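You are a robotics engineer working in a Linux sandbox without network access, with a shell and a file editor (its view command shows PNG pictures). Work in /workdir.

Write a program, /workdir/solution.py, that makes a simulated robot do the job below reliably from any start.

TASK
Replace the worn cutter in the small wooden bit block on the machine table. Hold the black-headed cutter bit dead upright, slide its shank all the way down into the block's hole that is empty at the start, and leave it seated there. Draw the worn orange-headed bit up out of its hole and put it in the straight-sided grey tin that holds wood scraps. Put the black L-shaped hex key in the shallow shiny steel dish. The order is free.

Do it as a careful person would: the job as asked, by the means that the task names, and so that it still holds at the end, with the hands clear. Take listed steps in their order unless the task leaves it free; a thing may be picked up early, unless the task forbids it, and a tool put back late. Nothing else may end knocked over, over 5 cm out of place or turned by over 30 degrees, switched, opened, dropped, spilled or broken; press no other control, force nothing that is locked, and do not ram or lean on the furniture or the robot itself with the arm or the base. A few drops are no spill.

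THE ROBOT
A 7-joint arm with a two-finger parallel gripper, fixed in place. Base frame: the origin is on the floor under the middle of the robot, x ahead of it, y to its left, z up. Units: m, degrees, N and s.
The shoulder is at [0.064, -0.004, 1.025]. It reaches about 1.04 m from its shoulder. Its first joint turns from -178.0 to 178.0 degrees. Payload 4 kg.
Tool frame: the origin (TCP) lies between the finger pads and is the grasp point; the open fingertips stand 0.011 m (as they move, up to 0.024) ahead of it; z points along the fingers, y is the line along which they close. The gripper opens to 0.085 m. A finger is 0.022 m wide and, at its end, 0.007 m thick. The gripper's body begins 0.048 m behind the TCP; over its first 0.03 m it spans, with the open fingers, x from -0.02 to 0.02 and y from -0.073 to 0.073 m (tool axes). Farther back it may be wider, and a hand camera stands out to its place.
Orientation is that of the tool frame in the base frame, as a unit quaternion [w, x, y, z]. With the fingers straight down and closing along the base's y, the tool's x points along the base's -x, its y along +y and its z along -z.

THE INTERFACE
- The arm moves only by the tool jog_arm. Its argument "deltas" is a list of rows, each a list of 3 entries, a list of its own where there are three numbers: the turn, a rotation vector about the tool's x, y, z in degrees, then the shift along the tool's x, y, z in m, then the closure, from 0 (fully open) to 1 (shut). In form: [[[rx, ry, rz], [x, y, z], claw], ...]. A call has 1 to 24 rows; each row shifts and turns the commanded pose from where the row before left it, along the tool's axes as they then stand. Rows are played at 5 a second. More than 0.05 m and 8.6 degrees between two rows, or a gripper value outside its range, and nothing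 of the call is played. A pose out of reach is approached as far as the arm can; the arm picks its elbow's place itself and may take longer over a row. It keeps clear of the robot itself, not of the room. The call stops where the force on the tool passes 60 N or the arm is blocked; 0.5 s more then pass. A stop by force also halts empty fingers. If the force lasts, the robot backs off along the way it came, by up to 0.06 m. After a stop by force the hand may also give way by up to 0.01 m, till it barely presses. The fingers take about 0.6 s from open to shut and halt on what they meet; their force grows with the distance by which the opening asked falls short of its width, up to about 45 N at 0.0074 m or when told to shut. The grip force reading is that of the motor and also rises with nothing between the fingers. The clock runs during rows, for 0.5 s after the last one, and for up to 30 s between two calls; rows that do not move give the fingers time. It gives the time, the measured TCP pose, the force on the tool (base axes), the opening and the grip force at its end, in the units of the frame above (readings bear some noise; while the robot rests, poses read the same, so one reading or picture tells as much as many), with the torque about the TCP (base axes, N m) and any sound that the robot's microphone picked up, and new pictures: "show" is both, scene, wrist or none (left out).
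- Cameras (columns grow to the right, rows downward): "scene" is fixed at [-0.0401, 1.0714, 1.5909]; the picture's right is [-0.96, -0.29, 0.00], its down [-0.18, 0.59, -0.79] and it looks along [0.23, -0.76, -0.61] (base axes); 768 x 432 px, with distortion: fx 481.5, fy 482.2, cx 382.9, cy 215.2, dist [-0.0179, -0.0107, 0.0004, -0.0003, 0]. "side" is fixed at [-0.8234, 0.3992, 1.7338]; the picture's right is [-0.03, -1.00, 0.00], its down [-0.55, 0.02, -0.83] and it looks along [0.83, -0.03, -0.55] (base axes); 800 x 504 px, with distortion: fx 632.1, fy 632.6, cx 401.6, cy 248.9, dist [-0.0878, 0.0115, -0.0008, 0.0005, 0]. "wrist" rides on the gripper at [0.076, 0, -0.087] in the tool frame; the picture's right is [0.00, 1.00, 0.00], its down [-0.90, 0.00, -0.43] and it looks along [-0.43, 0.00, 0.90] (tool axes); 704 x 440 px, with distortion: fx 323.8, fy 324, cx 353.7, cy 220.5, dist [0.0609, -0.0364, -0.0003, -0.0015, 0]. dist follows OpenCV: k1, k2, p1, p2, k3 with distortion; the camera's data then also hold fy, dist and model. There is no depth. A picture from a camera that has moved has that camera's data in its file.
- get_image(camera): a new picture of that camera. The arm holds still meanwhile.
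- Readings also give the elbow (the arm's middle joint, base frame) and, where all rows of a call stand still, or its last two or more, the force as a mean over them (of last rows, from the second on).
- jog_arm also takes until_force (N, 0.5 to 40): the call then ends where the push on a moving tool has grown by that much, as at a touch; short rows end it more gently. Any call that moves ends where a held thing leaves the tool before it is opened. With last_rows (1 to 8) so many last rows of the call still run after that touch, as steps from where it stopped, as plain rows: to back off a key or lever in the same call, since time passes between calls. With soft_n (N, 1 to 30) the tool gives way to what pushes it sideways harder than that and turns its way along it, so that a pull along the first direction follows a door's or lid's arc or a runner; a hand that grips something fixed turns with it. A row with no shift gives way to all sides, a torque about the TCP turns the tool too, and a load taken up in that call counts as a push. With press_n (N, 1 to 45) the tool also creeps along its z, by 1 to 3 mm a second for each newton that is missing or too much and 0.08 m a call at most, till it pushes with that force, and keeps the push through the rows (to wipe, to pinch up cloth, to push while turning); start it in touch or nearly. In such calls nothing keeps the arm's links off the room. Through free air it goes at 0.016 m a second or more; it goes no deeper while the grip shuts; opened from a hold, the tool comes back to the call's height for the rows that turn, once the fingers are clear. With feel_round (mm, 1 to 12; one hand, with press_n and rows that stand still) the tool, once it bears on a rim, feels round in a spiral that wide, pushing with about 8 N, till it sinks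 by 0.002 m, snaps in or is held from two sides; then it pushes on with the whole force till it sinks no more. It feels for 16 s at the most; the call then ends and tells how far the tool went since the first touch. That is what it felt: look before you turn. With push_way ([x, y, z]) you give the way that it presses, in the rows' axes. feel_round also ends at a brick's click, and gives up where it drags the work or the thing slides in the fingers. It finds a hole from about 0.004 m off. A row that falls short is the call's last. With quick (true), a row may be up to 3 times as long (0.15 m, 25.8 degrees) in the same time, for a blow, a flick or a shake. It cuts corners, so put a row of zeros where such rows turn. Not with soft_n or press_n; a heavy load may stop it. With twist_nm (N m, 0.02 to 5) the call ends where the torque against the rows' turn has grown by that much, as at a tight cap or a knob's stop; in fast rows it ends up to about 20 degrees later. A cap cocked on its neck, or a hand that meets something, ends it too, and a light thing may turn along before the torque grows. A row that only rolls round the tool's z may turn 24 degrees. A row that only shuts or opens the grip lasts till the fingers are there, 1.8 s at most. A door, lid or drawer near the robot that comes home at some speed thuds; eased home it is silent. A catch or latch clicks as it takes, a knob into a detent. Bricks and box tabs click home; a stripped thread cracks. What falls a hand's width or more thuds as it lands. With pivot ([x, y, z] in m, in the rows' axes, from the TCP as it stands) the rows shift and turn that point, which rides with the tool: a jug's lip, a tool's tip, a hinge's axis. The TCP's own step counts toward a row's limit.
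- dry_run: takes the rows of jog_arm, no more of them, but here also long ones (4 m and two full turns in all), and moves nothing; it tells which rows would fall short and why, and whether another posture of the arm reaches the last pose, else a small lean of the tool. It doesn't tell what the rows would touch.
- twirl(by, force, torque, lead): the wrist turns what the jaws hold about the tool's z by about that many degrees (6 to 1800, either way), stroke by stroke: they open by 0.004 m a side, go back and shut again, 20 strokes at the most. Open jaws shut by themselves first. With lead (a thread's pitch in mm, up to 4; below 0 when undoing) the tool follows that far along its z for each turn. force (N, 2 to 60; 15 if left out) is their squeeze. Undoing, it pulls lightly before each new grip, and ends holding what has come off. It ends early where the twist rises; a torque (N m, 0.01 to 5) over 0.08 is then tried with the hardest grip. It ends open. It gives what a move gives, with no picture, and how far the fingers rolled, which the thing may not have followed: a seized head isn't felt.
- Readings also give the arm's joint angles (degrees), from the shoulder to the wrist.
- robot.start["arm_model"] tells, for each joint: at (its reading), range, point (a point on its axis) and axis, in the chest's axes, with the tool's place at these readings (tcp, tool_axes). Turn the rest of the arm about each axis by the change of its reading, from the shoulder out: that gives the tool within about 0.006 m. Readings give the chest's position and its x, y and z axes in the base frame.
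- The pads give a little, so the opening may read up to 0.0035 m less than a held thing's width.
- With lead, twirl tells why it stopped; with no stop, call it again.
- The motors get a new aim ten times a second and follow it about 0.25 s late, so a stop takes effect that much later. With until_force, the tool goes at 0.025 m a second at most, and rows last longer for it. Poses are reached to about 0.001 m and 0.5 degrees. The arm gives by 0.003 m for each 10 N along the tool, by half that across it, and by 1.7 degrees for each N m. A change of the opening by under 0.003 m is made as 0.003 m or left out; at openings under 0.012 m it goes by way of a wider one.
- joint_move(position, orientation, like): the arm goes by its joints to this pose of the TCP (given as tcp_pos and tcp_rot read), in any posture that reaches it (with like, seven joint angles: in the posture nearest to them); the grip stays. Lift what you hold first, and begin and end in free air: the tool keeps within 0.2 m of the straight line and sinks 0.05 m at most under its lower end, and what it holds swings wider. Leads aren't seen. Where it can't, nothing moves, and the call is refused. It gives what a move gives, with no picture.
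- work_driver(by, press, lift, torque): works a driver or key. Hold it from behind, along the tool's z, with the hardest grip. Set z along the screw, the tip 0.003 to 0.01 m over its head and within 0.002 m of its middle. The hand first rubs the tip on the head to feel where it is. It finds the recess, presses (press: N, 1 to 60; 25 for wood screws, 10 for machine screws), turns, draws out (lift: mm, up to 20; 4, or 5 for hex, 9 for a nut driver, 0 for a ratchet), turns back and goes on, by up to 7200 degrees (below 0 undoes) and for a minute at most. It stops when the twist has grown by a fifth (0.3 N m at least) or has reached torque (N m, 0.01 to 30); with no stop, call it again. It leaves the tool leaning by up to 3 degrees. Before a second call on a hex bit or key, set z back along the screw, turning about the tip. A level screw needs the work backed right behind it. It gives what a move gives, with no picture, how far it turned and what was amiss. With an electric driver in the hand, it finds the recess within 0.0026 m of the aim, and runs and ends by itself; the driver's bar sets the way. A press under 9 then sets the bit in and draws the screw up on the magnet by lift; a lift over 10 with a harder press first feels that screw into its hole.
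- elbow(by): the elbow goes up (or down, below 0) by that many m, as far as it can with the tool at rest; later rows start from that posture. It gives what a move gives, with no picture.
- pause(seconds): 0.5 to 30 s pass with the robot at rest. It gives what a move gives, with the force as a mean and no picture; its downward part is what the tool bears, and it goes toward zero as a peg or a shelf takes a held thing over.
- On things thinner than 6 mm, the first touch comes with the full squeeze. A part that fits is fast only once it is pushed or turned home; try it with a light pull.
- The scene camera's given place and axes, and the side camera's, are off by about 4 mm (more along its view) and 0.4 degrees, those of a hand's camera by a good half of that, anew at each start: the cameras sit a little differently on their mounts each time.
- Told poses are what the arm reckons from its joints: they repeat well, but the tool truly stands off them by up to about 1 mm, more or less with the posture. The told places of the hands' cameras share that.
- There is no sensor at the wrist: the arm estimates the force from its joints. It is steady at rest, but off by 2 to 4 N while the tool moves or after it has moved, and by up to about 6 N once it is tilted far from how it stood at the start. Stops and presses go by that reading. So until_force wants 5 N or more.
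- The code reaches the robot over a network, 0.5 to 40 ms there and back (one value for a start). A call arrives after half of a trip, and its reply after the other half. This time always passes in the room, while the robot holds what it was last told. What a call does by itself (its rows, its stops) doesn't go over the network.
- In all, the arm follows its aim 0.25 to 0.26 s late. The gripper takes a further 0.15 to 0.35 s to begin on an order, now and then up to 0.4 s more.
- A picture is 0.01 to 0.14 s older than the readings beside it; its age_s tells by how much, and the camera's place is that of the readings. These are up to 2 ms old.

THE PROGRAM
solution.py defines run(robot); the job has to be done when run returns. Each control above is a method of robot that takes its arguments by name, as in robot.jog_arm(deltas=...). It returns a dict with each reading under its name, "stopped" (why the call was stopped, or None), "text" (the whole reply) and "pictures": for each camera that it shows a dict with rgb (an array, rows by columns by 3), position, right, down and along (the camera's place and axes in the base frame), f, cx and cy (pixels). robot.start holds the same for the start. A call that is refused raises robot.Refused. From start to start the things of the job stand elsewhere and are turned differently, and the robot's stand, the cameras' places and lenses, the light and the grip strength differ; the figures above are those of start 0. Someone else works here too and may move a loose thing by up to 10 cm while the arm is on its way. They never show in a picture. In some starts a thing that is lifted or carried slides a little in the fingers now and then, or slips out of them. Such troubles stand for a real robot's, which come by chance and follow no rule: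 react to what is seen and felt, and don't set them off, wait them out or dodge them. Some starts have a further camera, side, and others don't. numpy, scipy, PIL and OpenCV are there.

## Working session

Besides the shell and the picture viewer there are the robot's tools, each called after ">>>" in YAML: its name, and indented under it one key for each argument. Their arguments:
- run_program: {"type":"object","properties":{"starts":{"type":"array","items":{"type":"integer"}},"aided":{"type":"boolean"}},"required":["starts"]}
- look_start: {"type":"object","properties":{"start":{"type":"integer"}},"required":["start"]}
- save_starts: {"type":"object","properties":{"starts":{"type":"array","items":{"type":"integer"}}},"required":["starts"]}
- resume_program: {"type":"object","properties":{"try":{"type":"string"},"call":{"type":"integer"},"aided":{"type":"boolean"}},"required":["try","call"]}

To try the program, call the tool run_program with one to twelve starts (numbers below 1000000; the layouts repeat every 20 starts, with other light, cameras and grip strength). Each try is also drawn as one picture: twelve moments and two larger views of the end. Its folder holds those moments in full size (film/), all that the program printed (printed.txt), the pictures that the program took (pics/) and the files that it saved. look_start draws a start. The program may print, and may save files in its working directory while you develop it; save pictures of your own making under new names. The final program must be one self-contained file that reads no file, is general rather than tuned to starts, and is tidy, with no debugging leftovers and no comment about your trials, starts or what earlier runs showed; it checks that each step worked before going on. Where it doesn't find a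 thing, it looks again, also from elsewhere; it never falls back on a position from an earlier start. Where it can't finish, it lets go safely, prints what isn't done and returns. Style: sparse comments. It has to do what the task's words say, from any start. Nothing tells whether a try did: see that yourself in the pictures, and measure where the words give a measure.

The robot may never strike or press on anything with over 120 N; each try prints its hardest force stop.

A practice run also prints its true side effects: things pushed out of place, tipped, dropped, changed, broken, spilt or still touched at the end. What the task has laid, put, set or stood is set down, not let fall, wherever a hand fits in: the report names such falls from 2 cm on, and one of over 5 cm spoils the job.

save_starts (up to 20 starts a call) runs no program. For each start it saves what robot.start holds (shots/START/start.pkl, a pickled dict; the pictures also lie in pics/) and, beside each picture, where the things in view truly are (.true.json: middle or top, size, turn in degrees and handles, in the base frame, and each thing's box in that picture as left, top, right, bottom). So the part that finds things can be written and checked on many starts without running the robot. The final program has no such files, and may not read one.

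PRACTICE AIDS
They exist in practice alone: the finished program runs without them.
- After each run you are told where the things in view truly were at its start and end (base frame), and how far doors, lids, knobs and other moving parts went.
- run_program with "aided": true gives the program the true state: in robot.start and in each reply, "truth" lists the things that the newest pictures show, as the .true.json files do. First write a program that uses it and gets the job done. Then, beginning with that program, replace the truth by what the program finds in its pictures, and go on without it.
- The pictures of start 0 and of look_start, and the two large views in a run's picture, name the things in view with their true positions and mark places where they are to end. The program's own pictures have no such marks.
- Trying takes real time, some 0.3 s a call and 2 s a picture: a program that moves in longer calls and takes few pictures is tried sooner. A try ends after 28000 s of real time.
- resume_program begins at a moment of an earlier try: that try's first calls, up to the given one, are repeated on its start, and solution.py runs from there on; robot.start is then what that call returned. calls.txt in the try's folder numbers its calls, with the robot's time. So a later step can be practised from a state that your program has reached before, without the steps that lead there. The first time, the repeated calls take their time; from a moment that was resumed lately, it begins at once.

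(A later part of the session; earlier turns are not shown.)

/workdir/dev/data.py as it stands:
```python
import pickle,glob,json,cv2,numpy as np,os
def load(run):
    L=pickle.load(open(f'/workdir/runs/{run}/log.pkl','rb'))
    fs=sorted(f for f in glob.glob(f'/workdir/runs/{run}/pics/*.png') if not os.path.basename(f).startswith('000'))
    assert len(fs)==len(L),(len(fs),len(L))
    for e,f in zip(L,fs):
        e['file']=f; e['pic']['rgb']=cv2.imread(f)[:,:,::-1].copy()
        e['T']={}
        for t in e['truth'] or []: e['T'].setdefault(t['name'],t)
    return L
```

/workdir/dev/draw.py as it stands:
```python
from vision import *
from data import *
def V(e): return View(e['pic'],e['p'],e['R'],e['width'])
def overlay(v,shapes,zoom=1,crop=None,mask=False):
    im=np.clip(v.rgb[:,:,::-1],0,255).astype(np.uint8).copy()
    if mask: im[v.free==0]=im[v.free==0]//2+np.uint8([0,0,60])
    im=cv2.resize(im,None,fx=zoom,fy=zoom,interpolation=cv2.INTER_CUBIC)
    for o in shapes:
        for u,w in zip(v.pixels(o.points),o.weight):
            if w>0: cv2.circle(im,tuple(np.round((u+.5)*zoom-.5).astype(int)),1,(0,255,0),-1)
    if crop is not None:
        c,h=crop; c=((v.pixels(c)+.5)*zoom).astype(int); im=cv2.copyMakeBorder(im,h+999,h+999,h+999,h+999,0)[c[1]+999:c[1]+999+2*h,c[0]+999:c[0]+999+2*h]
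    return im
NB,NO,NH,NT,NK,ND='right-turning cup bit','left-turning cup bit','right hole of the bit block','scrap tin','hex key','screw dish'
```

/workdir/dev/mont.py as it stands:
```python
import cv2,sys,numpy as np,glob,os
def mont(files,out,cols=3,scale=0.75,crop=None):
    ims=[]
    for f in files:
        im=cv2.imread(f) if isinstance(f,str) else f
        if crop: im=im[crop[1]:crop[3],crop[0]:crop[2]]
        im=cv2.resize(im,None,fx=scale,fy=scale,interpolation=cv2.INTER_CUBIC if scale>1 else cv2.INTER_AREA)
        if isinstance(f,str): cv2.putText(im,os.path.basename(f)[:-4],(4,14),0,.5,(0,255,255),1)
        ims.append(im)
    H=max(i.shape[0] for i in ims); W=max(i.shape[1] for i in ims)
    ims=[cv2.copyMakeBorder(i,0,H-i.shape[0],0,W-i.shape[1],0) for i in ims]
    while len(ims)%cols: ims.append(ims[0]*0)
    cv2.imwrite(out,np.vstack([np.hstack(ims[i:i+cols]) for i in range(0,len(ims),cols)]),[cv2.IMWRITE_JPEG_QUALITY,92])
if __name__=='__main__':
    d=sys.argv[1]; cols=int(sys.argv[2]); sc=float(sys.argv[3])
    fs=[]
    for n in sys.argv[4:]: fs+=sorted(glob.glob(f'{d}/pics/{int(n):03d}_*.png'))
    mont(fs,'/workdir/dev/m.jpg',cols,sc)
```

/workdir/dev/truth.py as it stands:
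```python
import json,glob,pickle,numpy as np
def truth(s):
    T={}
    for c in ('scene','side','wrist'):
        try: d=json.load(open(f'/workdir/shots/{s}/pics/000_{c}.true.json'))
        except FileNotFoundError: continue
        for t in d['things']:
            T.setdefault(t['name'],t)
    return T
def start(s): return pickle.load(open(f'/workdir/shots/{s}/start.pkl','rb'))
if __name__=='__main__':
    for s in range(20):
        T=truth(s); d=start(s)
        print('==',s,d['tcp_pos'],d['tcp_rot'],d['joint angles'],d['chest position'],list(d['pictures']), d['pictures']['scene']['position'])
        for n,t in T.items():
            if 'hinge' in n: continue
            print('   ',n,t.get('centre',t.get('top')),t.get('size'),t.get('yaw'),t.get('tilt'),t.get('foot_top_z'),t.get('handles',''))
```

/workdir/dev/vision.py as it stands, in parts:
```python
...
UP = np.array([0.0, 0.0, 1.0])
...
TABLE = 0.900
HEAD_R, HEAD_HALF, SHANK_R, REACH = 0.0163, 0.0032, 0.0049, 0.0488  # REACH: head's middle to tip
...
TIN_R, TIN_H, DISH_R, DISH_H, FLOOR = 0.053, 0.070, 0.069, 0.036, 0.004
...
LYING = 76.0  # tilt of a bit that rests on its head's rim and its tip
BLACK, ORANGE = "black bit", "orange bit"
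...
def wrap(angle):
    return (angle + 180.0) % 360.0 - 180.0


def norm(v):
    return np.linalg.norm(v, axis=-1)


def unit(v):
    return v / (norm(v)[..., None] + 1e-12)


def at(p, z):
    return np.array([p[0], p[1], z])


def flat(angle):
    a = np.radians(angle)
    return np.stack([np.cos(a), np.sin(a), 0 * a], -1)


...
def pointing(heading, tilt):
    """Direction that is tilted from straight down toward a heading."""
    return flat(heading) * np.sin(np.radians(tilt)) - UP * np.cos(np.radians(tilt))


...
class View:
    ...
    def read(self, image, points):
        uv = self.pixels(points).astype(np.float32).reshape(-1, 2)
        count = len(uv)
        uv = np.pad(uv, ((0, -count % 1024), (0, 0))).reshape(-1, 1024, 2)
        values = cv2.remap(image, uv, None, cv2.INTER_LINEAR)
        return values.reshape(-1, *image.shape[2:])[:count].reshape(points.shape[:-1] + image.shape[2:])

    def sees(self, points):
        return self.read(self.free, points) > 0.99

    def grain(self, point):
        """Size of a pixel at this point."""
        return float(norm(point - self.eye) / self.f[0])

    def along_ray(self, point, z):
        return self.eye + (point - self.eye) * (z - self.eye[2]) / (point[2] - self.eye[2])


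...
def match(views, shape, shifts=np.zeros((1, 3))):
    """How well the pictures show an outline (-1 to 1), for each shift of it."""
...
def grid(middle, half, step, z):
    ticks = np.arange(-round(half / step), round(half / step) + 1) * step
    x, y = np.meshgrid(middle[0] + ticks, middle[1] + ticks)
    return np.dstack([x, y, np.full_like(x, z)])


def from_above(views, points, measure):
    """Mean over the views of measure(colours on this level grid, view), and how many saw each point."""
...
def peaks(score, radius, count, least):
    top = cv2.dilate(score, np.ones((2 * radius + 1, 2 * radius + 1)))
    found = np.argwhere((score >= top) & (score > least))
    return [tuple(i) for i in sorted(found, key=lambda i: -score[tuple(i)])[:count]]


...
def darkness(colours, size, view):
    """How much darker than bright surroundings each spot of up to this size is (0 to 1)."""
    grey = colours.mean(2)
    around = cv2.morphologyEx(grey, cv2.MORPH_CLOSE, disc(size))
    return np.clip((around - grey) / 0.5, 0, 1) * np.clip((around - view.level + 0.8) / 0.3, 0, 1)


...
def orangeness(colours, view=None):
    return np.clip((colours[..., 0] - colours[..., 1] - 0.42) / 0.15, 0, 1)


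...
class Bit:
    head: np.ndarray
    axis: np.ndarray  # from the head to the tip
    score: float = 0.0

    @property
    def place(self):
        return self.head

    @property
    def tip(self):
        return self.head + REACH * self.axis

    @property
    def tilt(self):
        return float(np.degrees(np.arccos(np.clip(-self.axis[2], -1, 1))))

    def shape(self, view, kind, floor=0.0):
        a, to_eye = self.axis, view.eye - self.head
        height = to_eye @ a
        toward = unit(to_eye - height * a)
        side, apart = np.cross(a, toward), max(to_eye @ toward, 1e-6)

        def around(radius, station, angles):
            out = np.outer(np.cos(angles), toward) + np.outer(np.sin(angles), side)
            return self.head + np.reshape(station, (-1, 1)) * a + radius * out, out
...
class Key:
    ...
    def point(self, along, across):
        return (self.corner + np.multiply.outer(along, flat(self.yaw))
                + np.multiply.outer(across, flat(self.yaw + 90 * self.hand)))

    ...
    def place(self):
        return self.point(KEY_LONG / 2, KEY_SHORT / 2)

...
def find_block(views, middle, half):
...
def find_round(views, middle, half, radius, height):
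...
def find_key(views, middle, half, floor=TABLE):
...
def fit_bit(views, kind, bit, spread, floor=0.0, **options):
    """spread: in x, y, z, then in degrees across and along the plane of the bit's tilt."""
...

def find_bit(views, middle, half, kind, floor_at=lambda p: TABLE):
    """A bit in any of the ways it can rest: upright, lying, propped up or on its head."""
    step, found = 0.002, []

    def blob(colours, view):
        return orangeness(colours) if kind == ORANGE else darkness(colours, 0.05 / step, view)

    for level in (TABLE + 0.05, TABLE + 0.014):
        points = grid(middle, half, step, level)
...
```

View /workdir/start0/pics/000_scene.png

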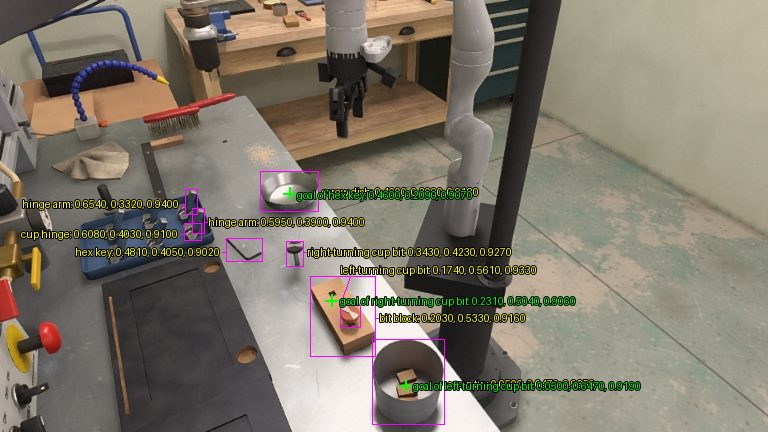

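```bash
cd /workdir; grep -v look runs/009_start0/log.txt | cut -c1-150|tail -8; ls runs/009_start10/film; python3 - <<'E'
import sys,glob; sys.path.insert(0,'dev')
from mont import mont
mont(sorted(glob.glob('runs/009_start10/film/*'))[-4:],'dev/m.jpg',2,.8)
E
```

```text
  #12 t22 J [ 0.4851 -0.1213  1.2401] [-14.2  33.9  -0. ] w 0.0851 j [-25  -5  -6  86  -3  66   4] F [-1.8, -0.1, -1.6]  
  #14 t24 J [0.4719 0.1625 1.24  ] [19.2 34.  -0.2] w 0.0851 j [  0  -5 -20  85  -1  66  -1] F [-1.7, 1.1, -0.6]  
  #16 t26 J [0.3078 0.3942 1.2407] [52.  34.1 -0.2] w 0.0851 j [ 36  -2 -24  82   4  66  -9] F [-1.2, -0.8, 0.0]  
  refused it found no way there; nothing moved
  #19 t32 11 [0.131  0.4629 1.2405] [73.9 33.9 -0. ] w 0.0851 j [163  -9  66  84  22  69 -24] F [-2.0, -0.4, 0.8]  
  #20 t34 6 [0.1123 0.4706 1.2406] [76.6 34.   0.3] w 0.0851 j [172 -11  70  83  24  69 -25] F [-0.4, -0.4, 0.5]  
  #21 t34 5 [0.1124 0.4706 1.2405] [76.6 34.   0.3] w 0.0851 j [172 -11  70  83  24  69 -25] F [-0.2, -0.2, 0.5]  
  #22 t35 5 [0.1124 0.4706 1.2405] [76.6 34.   0.3] w 0.0851 j [172 -11  70  83  24  69 -25] F [-0.2, -0.2, 0.4]  
00_0s.png
01_0s.png
02_8s.png
03_8s.png
04_16s.png
05_16s.png
06_22s.png
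07_22s.png
08_31s.png
09_31s.png
10_34s.png
11_34s.png
```

View /workdir/dev/m.jpg

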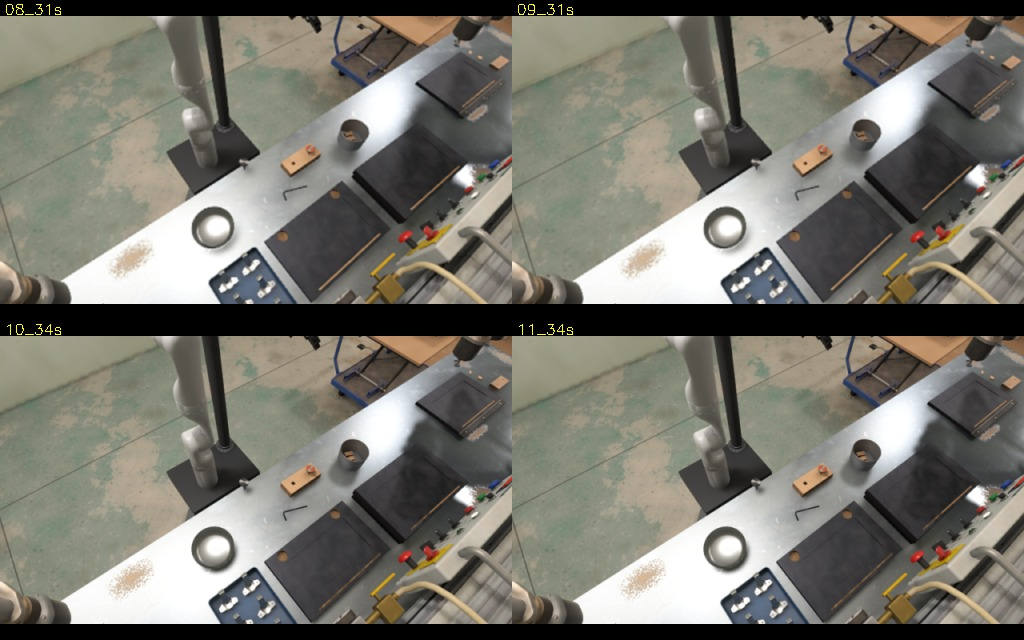

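```bash
cd /workdir/dev; python3 - <<'E'
import truth,numpy as np,pickle,glob
d=truth.start(0)
def ray(c,uv):
    p=d['pictures'][c]; return np.array(p['position']), np.array(p['along'])+np.array(p['right'])*(uv[0]-p['cx'])/p['f']+np.array(p['down'])*(uv[1]-p['cy'])/p['f']
def tri(a,b):
    (o1,d1),(o2,d2)=ray('scene',a),ray('side',b)
    t=np.linalg.lstsq(np.c_[d1,-d2],o2-o1,rcond=None)[0]; return (o1+t[0]*d1).round(3),(o2+t[1]*d2).round(3)
print('post foot',tri((502,280),(513,462)))
o,v=ray('side',(520,40)); 
for x in (-.2,-.15,-.1,-.05): print('head',(o+v*(x-o[0])/v[0]).round(2))
for s in range(20):
    T=truth.truth(s); H=T['right hole of the bit block']
    import json
    out=[]
    for c in ('scene','side'):
        try: J=json.load(open(f'/workdir/shots/{s}/pics/000_{c}.true.json'))
        except: continue
        out+=[(t['name'],tuple(t['centre'])) for t in J['things'] if 'drill' in t['name'] and 'switch' not in t['name']]
    print(s,H['top'][:2],sorted(set(out)))
E
```

```text
post foot (array([-0.078,  0.176,  0.733]), array([-0.067,  0.165,  0.745]))
head [-0.2   0.26  1.56]
head [-0.15  0.25  1.55]
head [-0.1   0.24  1.53]
head [-0.05  0.23  1.52]
0 [0.231, 0.504] []
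1 [0.288, 0.447] []
2 [0.52, 0.225] []
3 [0.366, 0.21] []
4 [0.47, 0.167] []
5 [0.422, 0.31] []
6 [0.42, 0.156] []
7 [0.232, 0.433] []
8 [0.199, 0.496] []
9 [0.224, 0.441] []
10 [0.37, 0.209] []
11 [0.237, 0.428] []
12 [0.3, 0.506] []
13 [0.329, 0.477] []
14 [0.356, 0.21] []
15 [0.387, 0.26] []
16 [0.47, 0.161] []
17 [0.36, 0.21] []
18 [0.47, 0.122] []
19 [0.385, 0.26] []
```

```bash
cd /workdir/dev; python3 - <<'E'
import truth,numpy as np,pickle,glob
for r in glob.glob('/workdir/runs/00[5-9]*/log.pkl'):
    L=pickle.load(open(r,'rb')); o=set()
    for e in L:
        for t in e['truth'] or []:
            if 'drill' in t['name'] and 'switch' not in t['name']: o.add((t['name'],tuple(t['centre']),tuple(t.get('size',()))))
    if o: print(r,o)
E
python3 - <<'E'
import sys; sys.path.insert(0,'/workdir/dev')
from mont import mont
mont([f'/workdir/shots/{s}/pics/000_scene.png' for s in (2,3,12,14)],'/workdir/dev/m.jpg',2,.9)
E
```

```text
/workdir/runs/008_start8/log.pkl {('drill head', (0.844, -0.004, 1.306), ())}
/workdir/runs/005_start4/log.pkl {('drill head', (0.494, -0.6, 1.306), ())}
/workdir/runs/005_start1/log.pkl {('drill bit', (0.845, -0.074, 1.119), ()), ('drill head', (0.844, -0.075, 1.306), ())}
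/workdir/runs/008_start7/log.pkl {('drill bit', (0.775, -0.074, 1.119), ()), ('drill head', (0.773, -0.075, 1.306), ())}
/workdir/runs/008_start6/log.pkl {('drill head', (0.444, -0.6, 1.306), ()), ('drill bit', (0.445, -0.6, 1.119), ())}
/workdir/runs/008_start0/log.pkl {('drill bit', (0.775, -0.003, 1.119), ()), ('drill head', (0.773, -0.004, 1.306), ())}
/workdir/runs/008_start5/log.pkl {('drill head', (0.494, -0.5, 1.306), ())}
/workdir/runs/009_start0/log.pkl {('drill bit', (0.775, -0.003, 1.119), ()), ('drill head', (0.773, -0.004, 1.306), ())}
/workdir/runs/008_start1/log.pkl {('drill bit', (0.845, -0.074, 1.119), ()), ('drill head', (0.844, -0.075, 1.306), ())}
/workdir/runs/008_start2/log.pkl {('drill head', (0.544, -0.55, 1.306), ())}
/workdir/runs/005_start2/log.pkl {('drill head', (0.544, -0.55, 1.306), ())}
/workdir/runs/009_start10/log.pkl {('drill head', (0.394, -0.55, 1.306), ())}
/workdir/runs/009_start6/log.pkl {('drill head', (0.444, -0.6, 1.306), ()), ('drill bit', (0.445, -0.6, 1.119), ())}
/workdir/runs/008_start4/log.pkl {('drill head', (0.494, -0.6, 1.306), ())}
/workdir/runs/008_start9/log.pkl {('drill bit', (0.775, -0.074, 1.119), ()), ('drill head', (0.773, -0.075, 1.306), ())}
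```

View /workdir/dev/m.jpg

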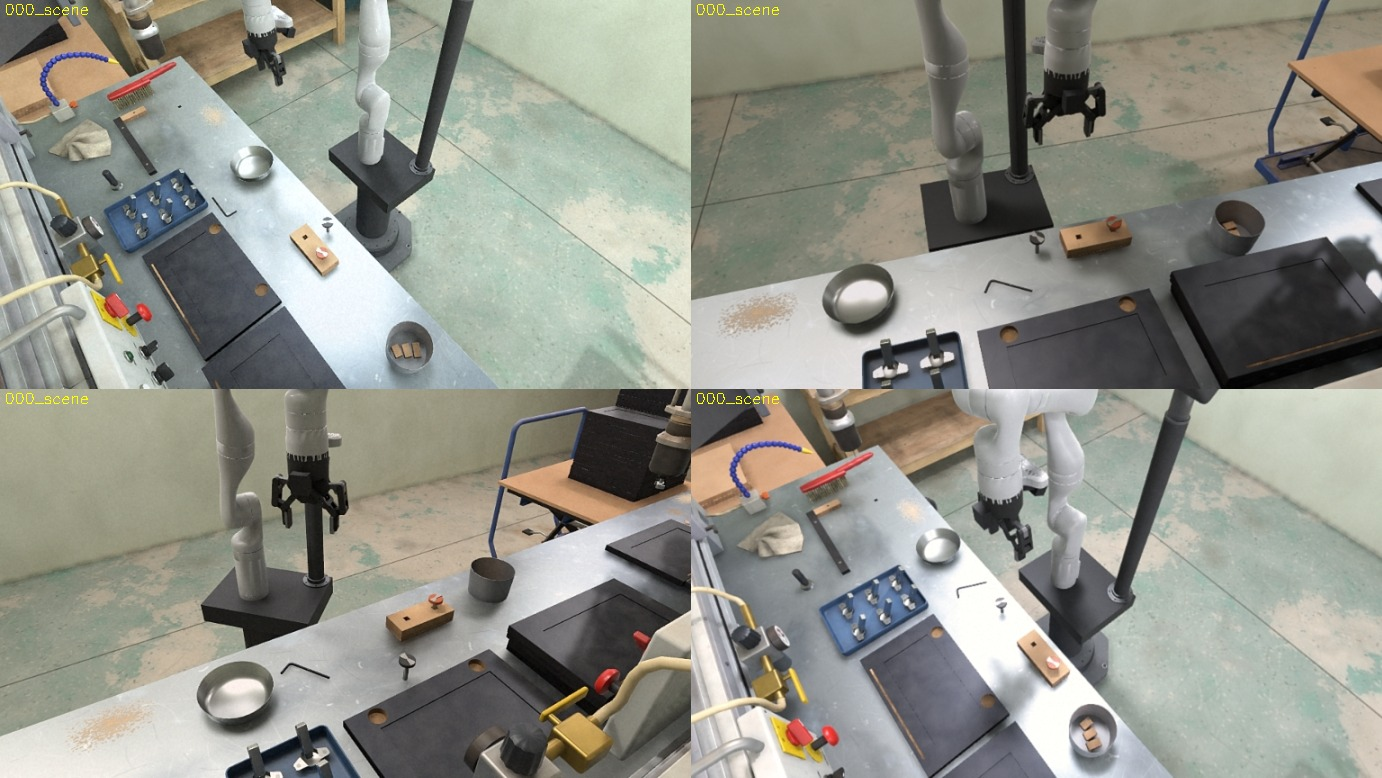

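```bash
cd /workdir/dev
cat > t4.py <<'E'
from draw import *; from mont import mont; import truth
ims=[]
for run in [f'008_start{i}' for i in range(10)]+['009_start10']:
    L=load(run); T=truth.truth(int(run.split('start')[1])%20)
    b=at(T[NB]['centre'],.949)
    vs=[V(e) for e in L if e['tag']=='survey']
    near=sorted([v for v in vs if v.sees(b[None])[0]],key=lambda v:v.grain(b))
    row=[overlay(v,[],3,(b,62)) for v in near[:6]]
    ims+=row+[row[0]*0]*(6-len(row))
mont(ims,'m.jpg',12,1)
E
python3 t4.py
```

```text
(no output)
```

View /workdir/dev/m.jpg

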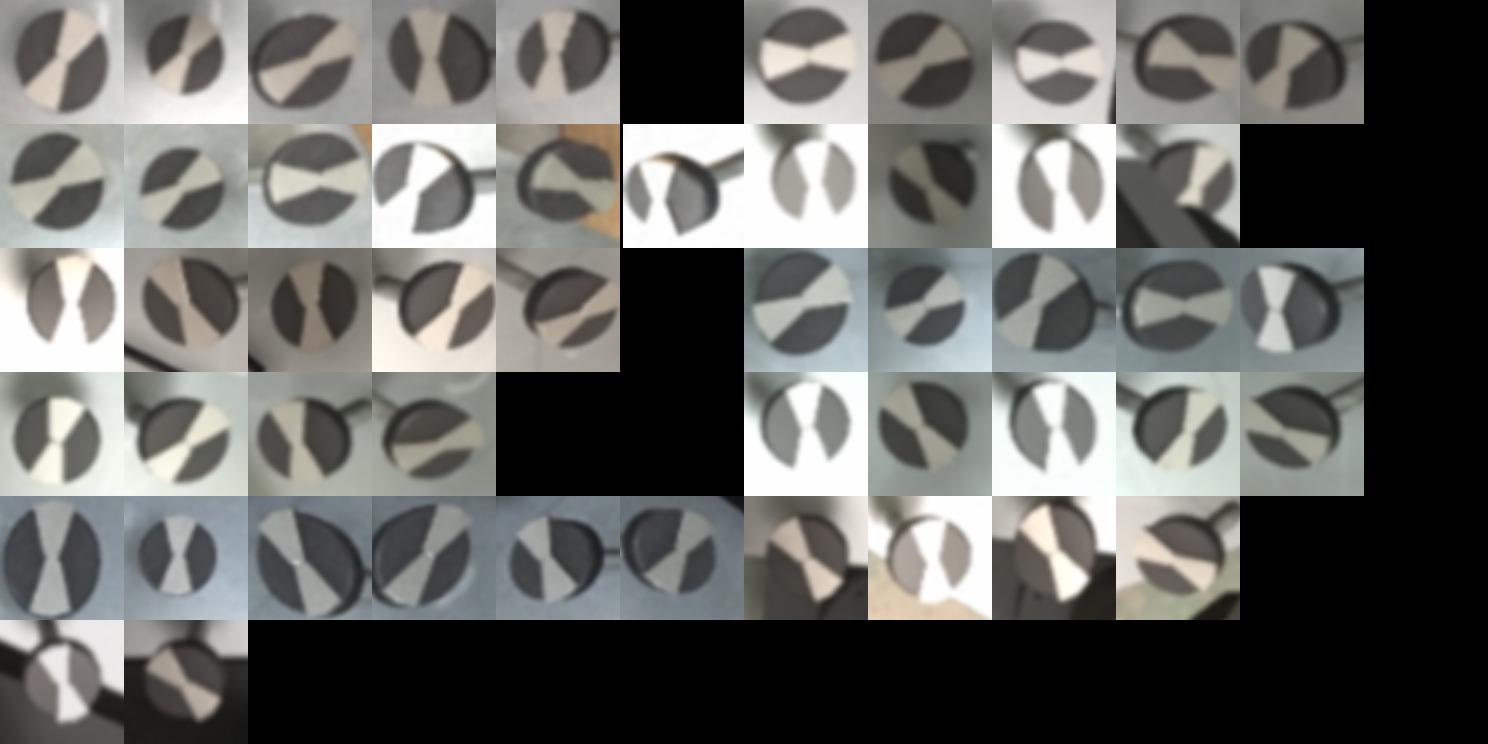

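```bash
cd /workdir/dev; python3 - <<'E'
s=open('vision.py').read()
a=s.index('def find_bit(')
s=s[:a]+'''def cutters(views, bit):
    """How well the head's face shows its two bright cutters (0 to 1)."""
    turns = np.arange(0.0, 360.0, 10.0)
    face = bit.head + (HEAD_HALF + 0.001) * UP + np.multiply.outer([0.005, 0.008, 0.011, 0.014], flat(turns))
    patterns = np.clip((28 - np.abs(wrap(2 * (turns[:, None] - turns[:18])) / 2)) / 10, 0, 1).T
    patterns = unit(patterns - patterns.mean(1, keepdims=True))
    total, count = np.zeros(18), 0.05
    for view in views:
        if view.sees(face).all():
            grey = view.read(view.log, face)[..., 2]
            grey -= grey.mean()
            total, count = total + patterns @ grey.sum(0) / (2 * norm(grey.ravel()) + 0.6), count + 1
    return total.max() / count


def nearest(views, point, count=3):
    return sorted((v for v in views if v.sees(point[None])[0]), key=lambda v: v.grain(point))[:count]


def slide(views, kind, bit, shifts, floor=0.0):
    scores = match(views, lambda v: bit.shape(v, kind, floor), shifts)
    return Bit(bit.head + shifts[scores.argmax()], bit.axis, scores.max())


def upright_bits(views, middle, half, kind, floor_at):
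    step = 0.002
    window = grid((0, 0), 0.014, step, 0)
    ring = ((norm(window) > 0.004) & (norm(window) < 0.0145)).astype(np.float32)
    ring /= ring.sum()
    angle = 2 * np.arctan2(window[..., 1], window[..., 0]).astype(np.float32)

    def bow_tie(colours, view):
        grey = colours[..., 2]
        variance = cv2.filter2D(grey * grey, -1, ring) - cv2.filter2D(grey, -1, ring) ** 2
        waves = np.array([cv2.filter2D(grey, -1, ring * wave(angle)) for wave in (np.cos, np.sin)])
        tint = cv2.filter2D(orangeness(colours), -1, ring) > 0.15
        return waves / np.sqrt(np.abs(variance) + 0.005) * (tint == (kind == ORANGE))

    points = grid(middle, half, step, TABLE + 0.055)
    for i in peaks(np.hypot(*from_above(views, points, bow_tie)[0]), 6, 10, 0.15):
        near = nearest(views, points[i])
        if near:
            floor, rim = floor_at(points[i])
            bit = Bit(near[0].along_ray(points[i] - 0.004 * UP, floor + REACH), -UP)
            bit = slide(near, kind, bit, grid((0, 0), 0.004, 0.001, 0).reshape(-1, 3), rim)
            bit = fit_bit(near, kind, bit, [0.003, 0.003, 0.001, 0.3, 0.3], rim)
            bit.score = 0.4 * bit.score + 0.7 * cutters(near, bit)
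            yield bit


def fallen_bits(views, middle, half, kind, floor_at):
    step = 0.002

    def blob(colours, view):
        return orangeness(colours) if kind == ORANGE else darkness(colours, 0.05 / step, view)

    points = grid(middle, half, step, TABLE + 0.016)
    spots = from_above(views, points, blob)[0]
    spots = cv2.GaussianBlur(spots, (0, 0), 0.006 / step) - cv2.GaussianBlur(spots, (0, 0), 0.025 / step)
    poses = [(0, 180.0, 0.007)] + [(h, LYING, HEAD_R) for h in range(0, 360, 10)]
    poses += [(h, 115.0, HEAD_R) for h in range(0, 360, 15)]
    for i in peaks(spots, 7, 12 + int(30 * half), 0.1):
        near = nearest(views, points[i])
        if not near:
            continue
        floor, shifts = max(floor_at(points[i])), grid((0, 0), 0.008, step, 0).reshape(-1, 3)
        tried = [slide(near, kind, Bit(near[0].along_ray(points[i], floor + height), pointing(heading, tilt)),
                       shifts) for heading, tilt, height in poses]
        for bit in sorted((b for b in tried if b.score > 0.2), key=lambda b: -b.score)[:3]:
            bit = fit_bit(near, kind, bit, bit.leeway)
            bit.score -= 0.06 * (90 < bit.tilt < 170)
            yield bit
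'''
s=s.replace('''    def shape(self, view, kind, floor=0.0):''','''    @property
    def leeway(self):
        """How far each part of a resting bit's pose may be from a first guess."""
        turn = [0.3, 0.3] if not 10 < self.tilt < 170 else [10, 1 if self.tilt < 80 else 10]
        return [0.005, 0.005, 0.001, *turn]

    def shape(self, view, kind, floor=0.0):''')
open('vision.py','w').write(s)
E
cat > t1.py <<'E'
from draw import *; from mont import mont; import time,truth,sys
np.set_printoptions(precision=1,suppress=True)
for run in sys.argv[1:]:
    L=load(run); T=truth.truth(int(run.split('start')[1])%20)
    vs=[V(e) for e in L if e['tag'].startswith('survey')][:9]
    M,Hf=(.32,.2),.62
    out=[]
    for n,f,c in (('block',lambda:[find_block(vs,M,Hf)],(np.add(T[NH]['top'],T[NO]['centre'])/2)),('tin',lambda:[find_round(vs,M,Hf,TIN_R,TIN_H)],T[NT]['centre']),('dish',lambda:[find_round(vs,M,Hf,DISH_R,DISH_H)],T[ND]['centre']),('key',lambda:[find_key(vs,M,Hf)],T[NK]['centre']),('bit',lambda:list(upright_bits(vs,M,Hf,BLACK,lambda p:(TABLE,0))),T[NB]['centre']),('or',lambda:list(upright_bits(vs,M,Hf,ORANGE,lambda p:(.906,.932))),T[NO]['centre'])):
        t=time.time(); R=sorted([r for r in f() if r],key=lambda r:-r.score); r=R[0] if R else None
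        out.append(f'{n} '+('None' if r is None else f'{norm(r.place[:2]-c[:2])*1000:.0f} s{r.score:.2f}')+(f'/{R[1].score:.2f}' if len(R)>1 else '')+f' {time.time()-t:.1f}s')
    print(run,len(vs),' | '.join(out))
E
python3 t1.py 008_start{0..9} 009_start10 005_start{1..4}
```

```text
008_start0 8 block 1 s0.76 0.5s | tin 4 s0.66 0.8s | dish 2 s0.72 0.8s | key 2 s0.78 1.2s | bit 1 s0.70/0.51 1.1s | or 3 s0.67/0.48 1.1s
008_start1 8 block 2 s0.80 0.3s | tin 3 s0.56 0.7s | dish 1 s0.81 0.8s | key 0 s0.93 0.9s | bit 2 s0.76/0.28 1.0s | or 2 s0.70/0.27 0.9s
008_start2 9 block 2 s0.70 0.4s | tin 1 s0.66 0.8s | dish 2 s0.75 0.8s | key 1 s0.94 1.1s | bit 2 s0.76/0.28 1.2s | or 3 s0.67/0.21 1.0s
008_start3 9 block 4 s0.69 0.4s | tin 5 s0.67 0.8s | dish 4 s0.78 0.8s | key 5 s0.87 1.1s | bit 3 s0.70/0.36 1.2s | or 4 s0.68 0.9s
008_start4 9 block 4 s0.72 0.4s | tin 3 s0.78 0.8s | dish 4 s0.83 0.8s | key 2 s0.92 1.2s | bit 4 s0.73/0.37 1.1s | or 4 s0.71 0.9s
008_start5 8 block 3 s0.78 0.3s | tin 4 s0.75 0.7s | dish 3 s0.83 0.7s | key 2 s0.89 1.1s | bit 3 s0.70/0.33 1.1s | or 3 s0.75 0.8s
008_start6 4 block 2 s0.76 0.3s | tin 2 s0.81 0.4s | dish 3 s0.80 0.4s | key 3 s0.92 0.5s | bit 2 s0.74/0.39 0.7s | or 2 s0.75 0.4s
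008_start7 8 block 5 s0.80 0.5s | tin 4 s0.84 0.8s | dish 5 s0.80 0.8s | key 7 s0.94 1.1s | bit 4 s0.81/0.43 1.0s | or 5 s0.78/0.31 0.9s
008_start8 9 block 3 s0.82 0.4s | tin 2 s0.73 0.8s | dish 3 s0.79 0.9s | key 5 s0.92 1.3s | bit 3 s0.80/0.36 1.2s | or 2 s0.72/0.41 1.0s
008_start9 8 block 1 s0.77 0.5s | tin 5 s0.60 0.7s | dish 1 s0.75 0.8s | key 2 s0.83 1.2s | bit 1 s0.55/0.38 1.1s | or 2 s0.78/0.31 0.9s
009_start10 8 block 2 s0.75 0.4s | tin 2 s0.77 0.7s | dish 2 s0.82 0.8s | key 4 s0.87 1.1s | bit 2 s0.56/0.27 1.0s | or 2 s0.69 0.8s
005_start1 5 block 1 s0.81 0.3s | tin 4 s0.69 0.5s | dish 1 s0.77 0.5s | key 0 s0.94 0.7s | bit 1 s0.81/0.43 0.7s | or 2 s0.75 0.5s
005_start2 5 block 2 s0.69 0.3s | tin 730 s0.35 0.5s | dish 1 s0.70 0.5s | key 1 s0.93 0.6s | bit 2 s0.80/0.40 0.7s | or 3 s0.75 0.5s
005_start3 5 block 4 s0.72 0.3s | tin 5 s0.70 0.5s | dish 5 s0.74 0.5s | key 5 s0.87 0.8s | bit 3 s0.74/0.31 0.7s | or 3 s0.68 0.5s
005_start4 5 block 4 s0.69 0.3s | tin 3 s0.78 0.5s | dish 5 s0.79 0.5s | key 2 s0.92 0.8s | bit 4 s0.74/0.38 0.7s | or 12 s0.18/0.15 0.6s
```

```bash
cd /workdir/dev; cat > t5.py <<'E'
from draw import *; import time,truth,sys
np.set_printoptions(precision=2,suppress=True)
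for run in sys.argv[1:]:
    L=load(run); T=truth.truth(int(run.split('start')[1])%20)
    vs=[V(e) for e in L if e['tag'].startswith('survey')][:9]
    c=np.array(T[NB]['centre'])
    def rep(vs,M,H):
        R=sorted(upright_bits(vs,M,H,BLACK,lambda p:(TABLE,0)),key=lambda r:-r.score)[:3]
        return ' '.join(f"[{norm((r.head-c)[:2])*1000:.0f}mm c{cutters(nearest(vs,r.head),r):.2f} m{match(nearest(vs,r.head),lambda v:r.shape(v,BLACK))[0]:.2f}]" for r in R)
    loc=[V(e) for e in L if e['tag'] in('','bit')][-1:]
    print(run,rep(vs,(.32,.2),.62),' LOCAL ',rep(loc,c,.15) if loc else '')
E
python3 t5.py 008_start{0..9} 009_start{6,10} 005_start{1..4}
```

```text
008_start0 [1mm c0.72 m0.50] [360mm c0.60 m0.24] [294mm c0.24 m0.11]  LOCAL  
008_start1 [2mm c0.71 m0.65] [286mm c0.36 m0.15] [328mm c0.34 m0.10]  LOCAL  
008_start2 [2mm c0.73 m0.62] [419mm c0.36 m0.08] [258mm c0.35 m0.09]  LOCAL  [1mm c0.69 m0.68] [20mm c0.42 m0.26] [44mm c0.35 m0.19]
008_start3 [3mm c0.72 m0.49] [400mm c0.32 m0.34] [466mm c0.36 m0.21]  LOCAL  [3mm c0.72 m0.51] [38mm c0.43 m0.04] [82mm c0.33 m0.20]
008_start4 [4mm c0.73 m0.55] [208mm c0.37 m0.27] [361mm c0.48 m-0.05]  LOCAL  [165mm c0.44 m0.12] [73mm c0.42 m0.12] [16mm c0.36 m0.22]
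008_start5 [3mm c0.74 m0.46] [220mm c0.41 m0.12] [470mm c0.38 m0.11]  LOCAL  
008_start6 [2mm c0.72 m0.61] [348mm c0.40 m0.28] [298mm c0.38 m0.13]  LOCAL  
008_start7 [4mm c0.77 m0.68] [616mm c0.34 m0.48] [324mm c0.54 m0.01]  LOCAL  
008_start8 [3mm c0.78 m0.63] [263mm c0.47 m0.11] [169mm c0.41 m0.13]  LOCAL  [3mm c0.73 m0.77] [134mm c0.51 m0.13] [16mm c0.39 m0.17]
008_start9 [1mm c0.72 m0.12] [477mm c0.51 m0.05] [196mm c0.28 m0.11]  LOCAL  
009_start6 [3mm c0.75 m0.57] [337mm c0.56 m-0.07] [436mm c0.56 m-0.12]  LOCAL  [3mm c0.74 m0.70] [69mm c0.38 m0.19] [111mm c0.38 m0.14]
009_start10 [2mm c0.75 m0.08] [434mm c0.36 m0.04] [380mm c0.25 m0.15]  LOCAL  
005_start1 [1mm c0.75 m0.72] [407mm c0.52 m0.17] [451mm c0.36 m0.17]  LOCAL  [1mm c0.60 m0.69] [129mm c0.47 m0.17] [73mm c0.42 m0.15]
005_start2 [2mm c0.74 m0.69] [217mm c0.34 m0.40] [348mm c0.50 m0.11]  LOCAL  [1mm c0.64 m0.79] [22mm c0.40 m0.24] [23mm c0.36 m0.14]
005_start3 [3mm c0.72 m0.58] [385mm c0.28 m0.30] [301mm c0.31 m0.13]  LOCAL  [3mm c0.53 m0.61] [33mm c0.43 m0.09] [93mm c0.30 m0.18]
005_start4 [4mm c0.72 m0.60] [349mm c0.54 m-0.00] [204mm c0.34 m0.27]  LOCAL  [104mm c0.40 m0.19] [130mm c0.46 m0.04] [17mm c0.43 m0.07]
```

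```bash
cd /workdir/dev; cat > t4.py <<'E'
from draw import *; from mont import mont; import truth
ims=[]
for run in ['008_start2','008_start3','008_start4','008_start8','005_start1','005_start3','005_start4']:
    L=load(run); e=[e for e in L if e['tag'] in('','bit')][-1]; v=V(e)
    b=at(e['T'][NB]['centre'],.949); print(run,e['T'][NB]['centre'],e['T'][NB]['tilt'])
    bit=fit_bit([v],BLACK,Bit(b,-UP),[.005,.005,.001,.3,.3],spans=(.005,.003,.002,.001))
    ims.append(overlay(v,[bit.shape(v,BLACK)],3,(b,150)))
    print(bit.score,cutters([v],bit))
mont(ims,'m.jpg',4,1)
E
python3 t4.py
```

```text
008_start2 [0.448, 0.237, 0.927] 0
0.6787367512055932 0.6917859352667902
008_start3 [0.361, 0.116, 0.927] 0
0.5056078302574204 0.7220299340930657
008_start4 [0.461, -0.011, 0.927] 0
0.6097833422354352 0.7328562942917479
008_start8 [0.389, 0.448, 0.927] 0
0.7657117300998192 0.7348266666794318
005_start1 [0.394, 0.314, 0.927] 0
0.6942343281868336 0.6051905467975659
005_start3 [0.361, 0.116, 0.927] 0
0.6048423144132012 0.5345485482809131
005_start4 [0.461, -0.011, 0.927] 0
0.6288570123181659 0.552554166000866
```

View /workdir/dev/m.jpg

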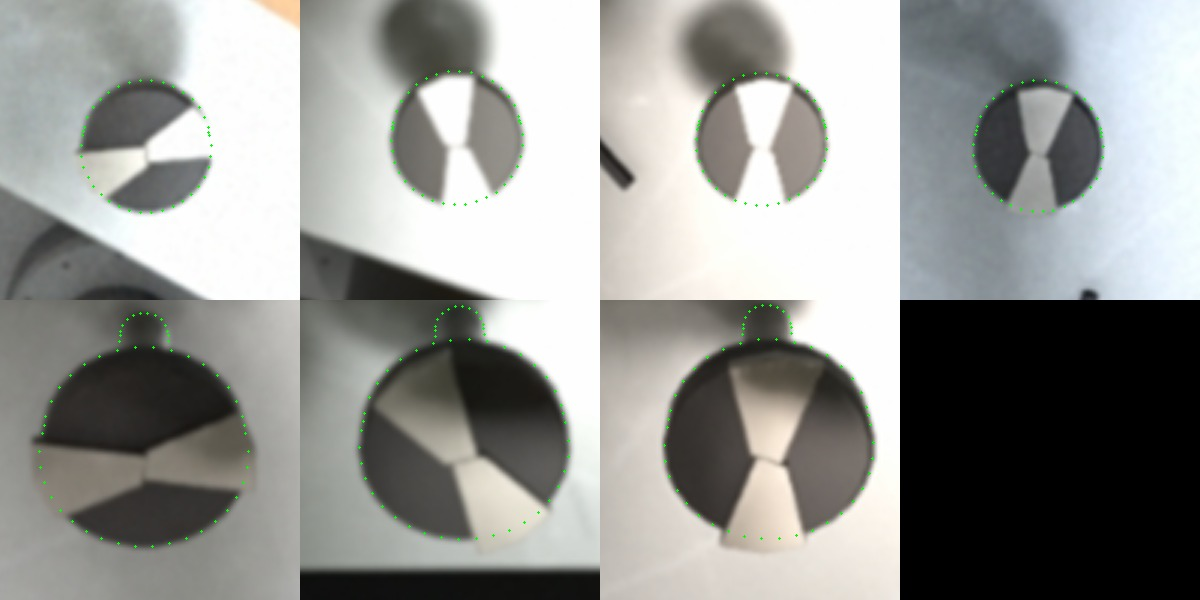

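```bash
cd /workdir/dev; python3 - <<'E'
s=open('vision.py').read()
a=s.index('def cutters('); b=s.index('def nearest(')
s=s[:a]+'''def cutters(views, bit):
    """How well the face of an upright head shows its two bright cutters (0 to 1)."""
    face = grid((0, 0), 0.014, 0.001, 0)
    face = face[norm(face) < 0.0142]
    turns = np.arange(0.0, 180.0, 6.0)
    along, across = np.abs(flat(turns) @ face.T), np.abs(flat(turns + 90) @ face.T)
    patterns = np.clip((0.0018 + 0.22 * along - across) / 0.001, -1, 1)
    patterns = unit(patterns - patterns.mean(1, keepdims=True))
    face = face + bit.head + (HEAD_HALF + 0.002) * UP
    total, count = np.zeros(len(turns)), 0.02
    for view in views:
        if view.sees(face).all():
            blue = view.read(view.log, face)[:, 2]
            total += patterns @ blue / (np.sqrt(len(blue)) * (blue.std() + 0.02))
            count += 1
    return total.max() / count


'''+s[b:]
s=s.replace('''    for i in peaks(np.hypot(*from_above(views, points, bow_tie)[0]), 6, 10, 0.15):
        near = nearest(views, points[i])
        if near:
            floor, rim = floor_at(points[i])
            bit = Bit(near[0].along_ray(points[i] - 0.004 * UP, floor + REACH), -UP)
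            bit = slide(near, kind, bit, grid((0, 0), 0.004, 0.001, 0).reshape(-1, 3), rim)
            bit = fit_bit(near, kind, bit, [0.003, 0.003, 0.001, 0.3, 0.3], rim)
            bit.score = 0.4 * bit.score + 0.7 * cutters(near, bit)
            yield bit
''','''    for i in peaks(np.hypot(*from_above(views, points, bow_tie)[0]), 4, 60, 0.15):
        near = nearest(views, points[i])
        if not near:
            continue
        floor, rim = floor_at(points[i])
        bit = Bit(near[0].along_ray(points[i], floor + REACH + 0.005) - 0.005 * UP, -UP)
        if cutters(near, bit) > 0.4:
            bit = fit_bit(near, kind, bit, [0.002, 0.002, 0.001, 0.3, 0.3], rim)
            bit.score = 0.3 * bit.score + 0.7 * cutters(near, bit)
            yield bit
''')
open('vision.py','w').write(s)
E
python3 t5.py 008_start{0..9} 009_start{6,10} 005_start{1..4}
```

```text
008_start0 [1mm c0.78 m0.43] [361mm c0.64 m0.19] [745mm c0.46 m0.12]  LOCAL  
008_start1 [2mm c0.80 m0.65] [658mm c0.59 m0.14] [385mm c0.64 m-0.04]  LOCAL  
008_start2 [2mm c0.81 m0.61] [421mm c0.67 m-0.00] [422mm c0.65 m-0.03]  LOCAL  [1mm c0.81 m0.68] [39mm c0.50 m0.11] [20mm c0.54 m-0.05]
008_start3 [2mm c0.79 m0.46] [368mm c0.61 m-0.04] [364mm c0.61 m-0.06]  LOCAL  [3mm c0.80 m0.50] [164mm c0.64 m-0.02] [42mm c0.55 m-0.03]
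008_start4 [4mm c0.82 m0.55] [543mm c0.63 m0.14] [511mm c0.58 m0.00]  LOCAL  [4mm c0.82 m0.60] [165mm c0.54 m0.13] [36mm c0.51 m-0.01]
008_start5 [3mm c0.82 m0.45] [680mm c0.74 m-0.04] [696mm c0.70 m-0.10]  LOCAL  
008_start6 [2mm c0.82 m0.60] [350mm c0.53 m0.17] [338mm c0.49 m0.08]  LOCAL  
008_start7 [4mm c0.84 m0.68] [486mm c0.67 m-0.03] [641mm c0.58 m0.08]  LOCAL  
008_start8 [3mm c0.85 m0.62] [408mm c0.64 m0.01] [726mm c0.64 m-0.04]  LOCAL  [3mm c0.83 m0.77] [199mm c0.41 m-0.04] [62mm c0.37 m0.03]
008_start9 [1mm c0.79 m0.12] [586mm c0.67 m-0.04] [190mm c0.65 m-0.03]  LOCAL  
009_start6 [3mm c0.84 m0.57] [466mm c0.64 m-0.02] [462mm c0.64 m-0.02]  LOCAL  [3mm c0.84 m0.69] [40mm c0.52 m-0.03] [13mm c0.45 m0.01]
009_start10 [2mm c0.83 m0.06] [734mm c0.75 m-0.09] [737mm c0.63 m-0.03]  LOCAL  
005_start1 [1mm c0.83 m0.72] [292mm c0.70 m0.03] [751mm c0.69 m-0.08]  LOCAL  [1mm c0.76 m0.69] [103mm c0.45 m0.03] [100mm c0.39 m-0.08]
005_start2 [2mm c0.83 m0.69] [348mm c0.61 m0.10] [452mm c0.57 m-0.00]  LOCAL  [1mm c0.76 m0.78]
005_start3 [3mm c0.80 m0.57] [708mm c0.63 m0.00] [402mm c0.53 m0.05]  LOCAL  [3mm c0.66 m0.62] [141mm c0.69 m-0.05] [14mm c0.55 m-0.00]
005_start4 [4mm c0.81 m0.59] [861mm c0.70 m-0.04] [872mm c0.54 m0.12]  LOCAL  [4mm c0.68 m0.63] [51mm c0.43 m0.19] [19mm c0.46 m0.08]
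```

```bash
cd /workdir/dev; cat > t6.py <<'E'
from draw import *; import truth
np.set_printoptions(precision=2,suppress=True)
for run in [f'008_start{i}' for i in range(10)]+['009_start10']+[f'005_start{i}' for i in (1,2,3,4)]:
    L=load(run); T=truth.truth(int(run.split('start')[1])%20)
    vs=[V(e) for e in L]
    o=at(T[NO]['centre'],.959); h=at(T[NH]['top'],.932); w=(at(o,.932)+h)/2+.4*(h-at(o,.932))*0
    out=[]
    for v in nearest(vs,o,3):
        c=v.read(v.log,grid(o,.008,.001,.959)).reshape(-1,3); k=v.read(v.log,grid(h+.25*(h-at(o,.932)),.004,.001,.932)).reshape(-1,3)
        cast=np.median((v.log[...,0]-v.log[...,1])[v.free>0])
        out.append(f"or {np.percentile(c[:,0]-c[:,1],75):.2f} wood {np.median(k[:,0]-k[:,1]):.2f} rb {np.median(k[:,0]-k[:,2]):.2f} cast {cast:.2f}")
    print(run,' | '.join(out))
E
python3 t6.py; python3 - <<'E'
from draw import *; from mont import mont
ims=[]
for run in ('005_start1','005_start3','005_start4'):
    L=load(run)
    for tag in ('in tin','in dish'):
        e=[e for e in L if e['tag']==tag][-1]; c=np.array(e['T'][NT if tag=='in tin' else ND]['centre'])
        ims.append(overlay(V(e),[],1,(c,150)))
mont(ims,'m.jpg',6,.8)
E
```

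```text
008_start0 or 0.64 wood 0.14 rb 0.39 cast 0.01 | or 0.65 wood 0.23 rb 0.50 cast 0.01 | or 0.63 wood 0.23 rb 0.51 cast 0.01
008_start1 or 0.62 wood 0.22 rb 0.48 cast 0.00 | or 0.62 wood 0.23 rb 0.49 cast 0.00 | or 0.58 wood 0.22 rb 0.48 cast 0.01
008_start2 or 0.61 wood 0.13 rb 0.37 cast -0.04 | or 0.61 wood 0.06 rb 0.30 cast -0.03 | or 0.54 wood 0.20 rb 0.46 cast -0.03
008_start3 or 0.58 wood 0.21 rb 0.51 cast -0.03 | or 0.53 wood 0.20 rb 0.48 cast -0.02 | or 0.50 wood 0.16 rb 0.43 cast -0.03
008_start4 or 0.46 wood 0.08 rb 0.31 cast 0.02 | or 0.63 wood 0.25 rb 0.56 cast 0.02 | or 0.68 wood 0.15 rb 0.42 cast 0.03
008_start5 or 0.57 wood 0.14 rb 0.37 cast -0.07 | or 0.55 wood 0.17 rb 0.42 cast -0.07 | or 0.53 wood -0.05 rb -0.00 cast -0.06
008_start6 or 0.57 wood 0.20 rb 0.49 cast -0.02 | or 0.58 wood 0.17 rb 0.45 cast -0.02 | or 0.50 wood 0.21 rb 0.53 cast -0.02
008_start7 or 0.56 wood 0.15 rb 0.41 cast -0.05 | or 0.59 wood 0.18 rb 0.50 cast -0.05 | or 0.57 wood 0.16 rb 0.44 cast -0.05
008_start8 or 0.39 wood -0.03 rb -0.05 cast -0.05 | or 0.42 wood 0.17 rb 0.37 cast -0.05 | or 0.48 wood 0.17 rb 0.38 cast -0.05
008_start9 or 0.64 wood 0.13 rb 0.38 cast 0.02 | or 0.65 wood 0.25 rb 0.57 cast 0.02 | or 0.60 wood 0.16 rb 0.42 cast 0.02
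009_start10 or 0.54 wood 0.16 rb 0.40 cast 0.02 | or 0.63 wood 0.24 rb 0.53 cast 0.02 | or 0.50 wood 0.15 rb 0.36 cast 0.02
005_start1 or 0.56 wood 0.16 rb 0.30 cast 0.00 | or 0.51 wood 0.13 rb 0.29 cast 0.01 | or 0.57 wood 0.24 rb 0.53 cast 0.01
005_start2 or 0.41 wood 0.20 rb 0.45 cast -0.00 | or 0.43 wood 0.20 rb 0.46 cast -0.02 | or 0.49 wood 0.13 rb 0.29 cast -0.03
005_start3 or 0.61 wood 0.20 rb 0.47 cast -0.02 | or 0.50 wood 0.21 rb 0.50 cast -0.02 | or 0.53 wood 0.20 rb 0.48 cast -0.02
005_start4 or 0.65 wood 0.15 rb 0.31 cast 0.03 | or 0.58 wood 0.21 rb 0.44 cast 0.03 | or 0.64 wood 0.25 rb 0.54 cast 0.03
```

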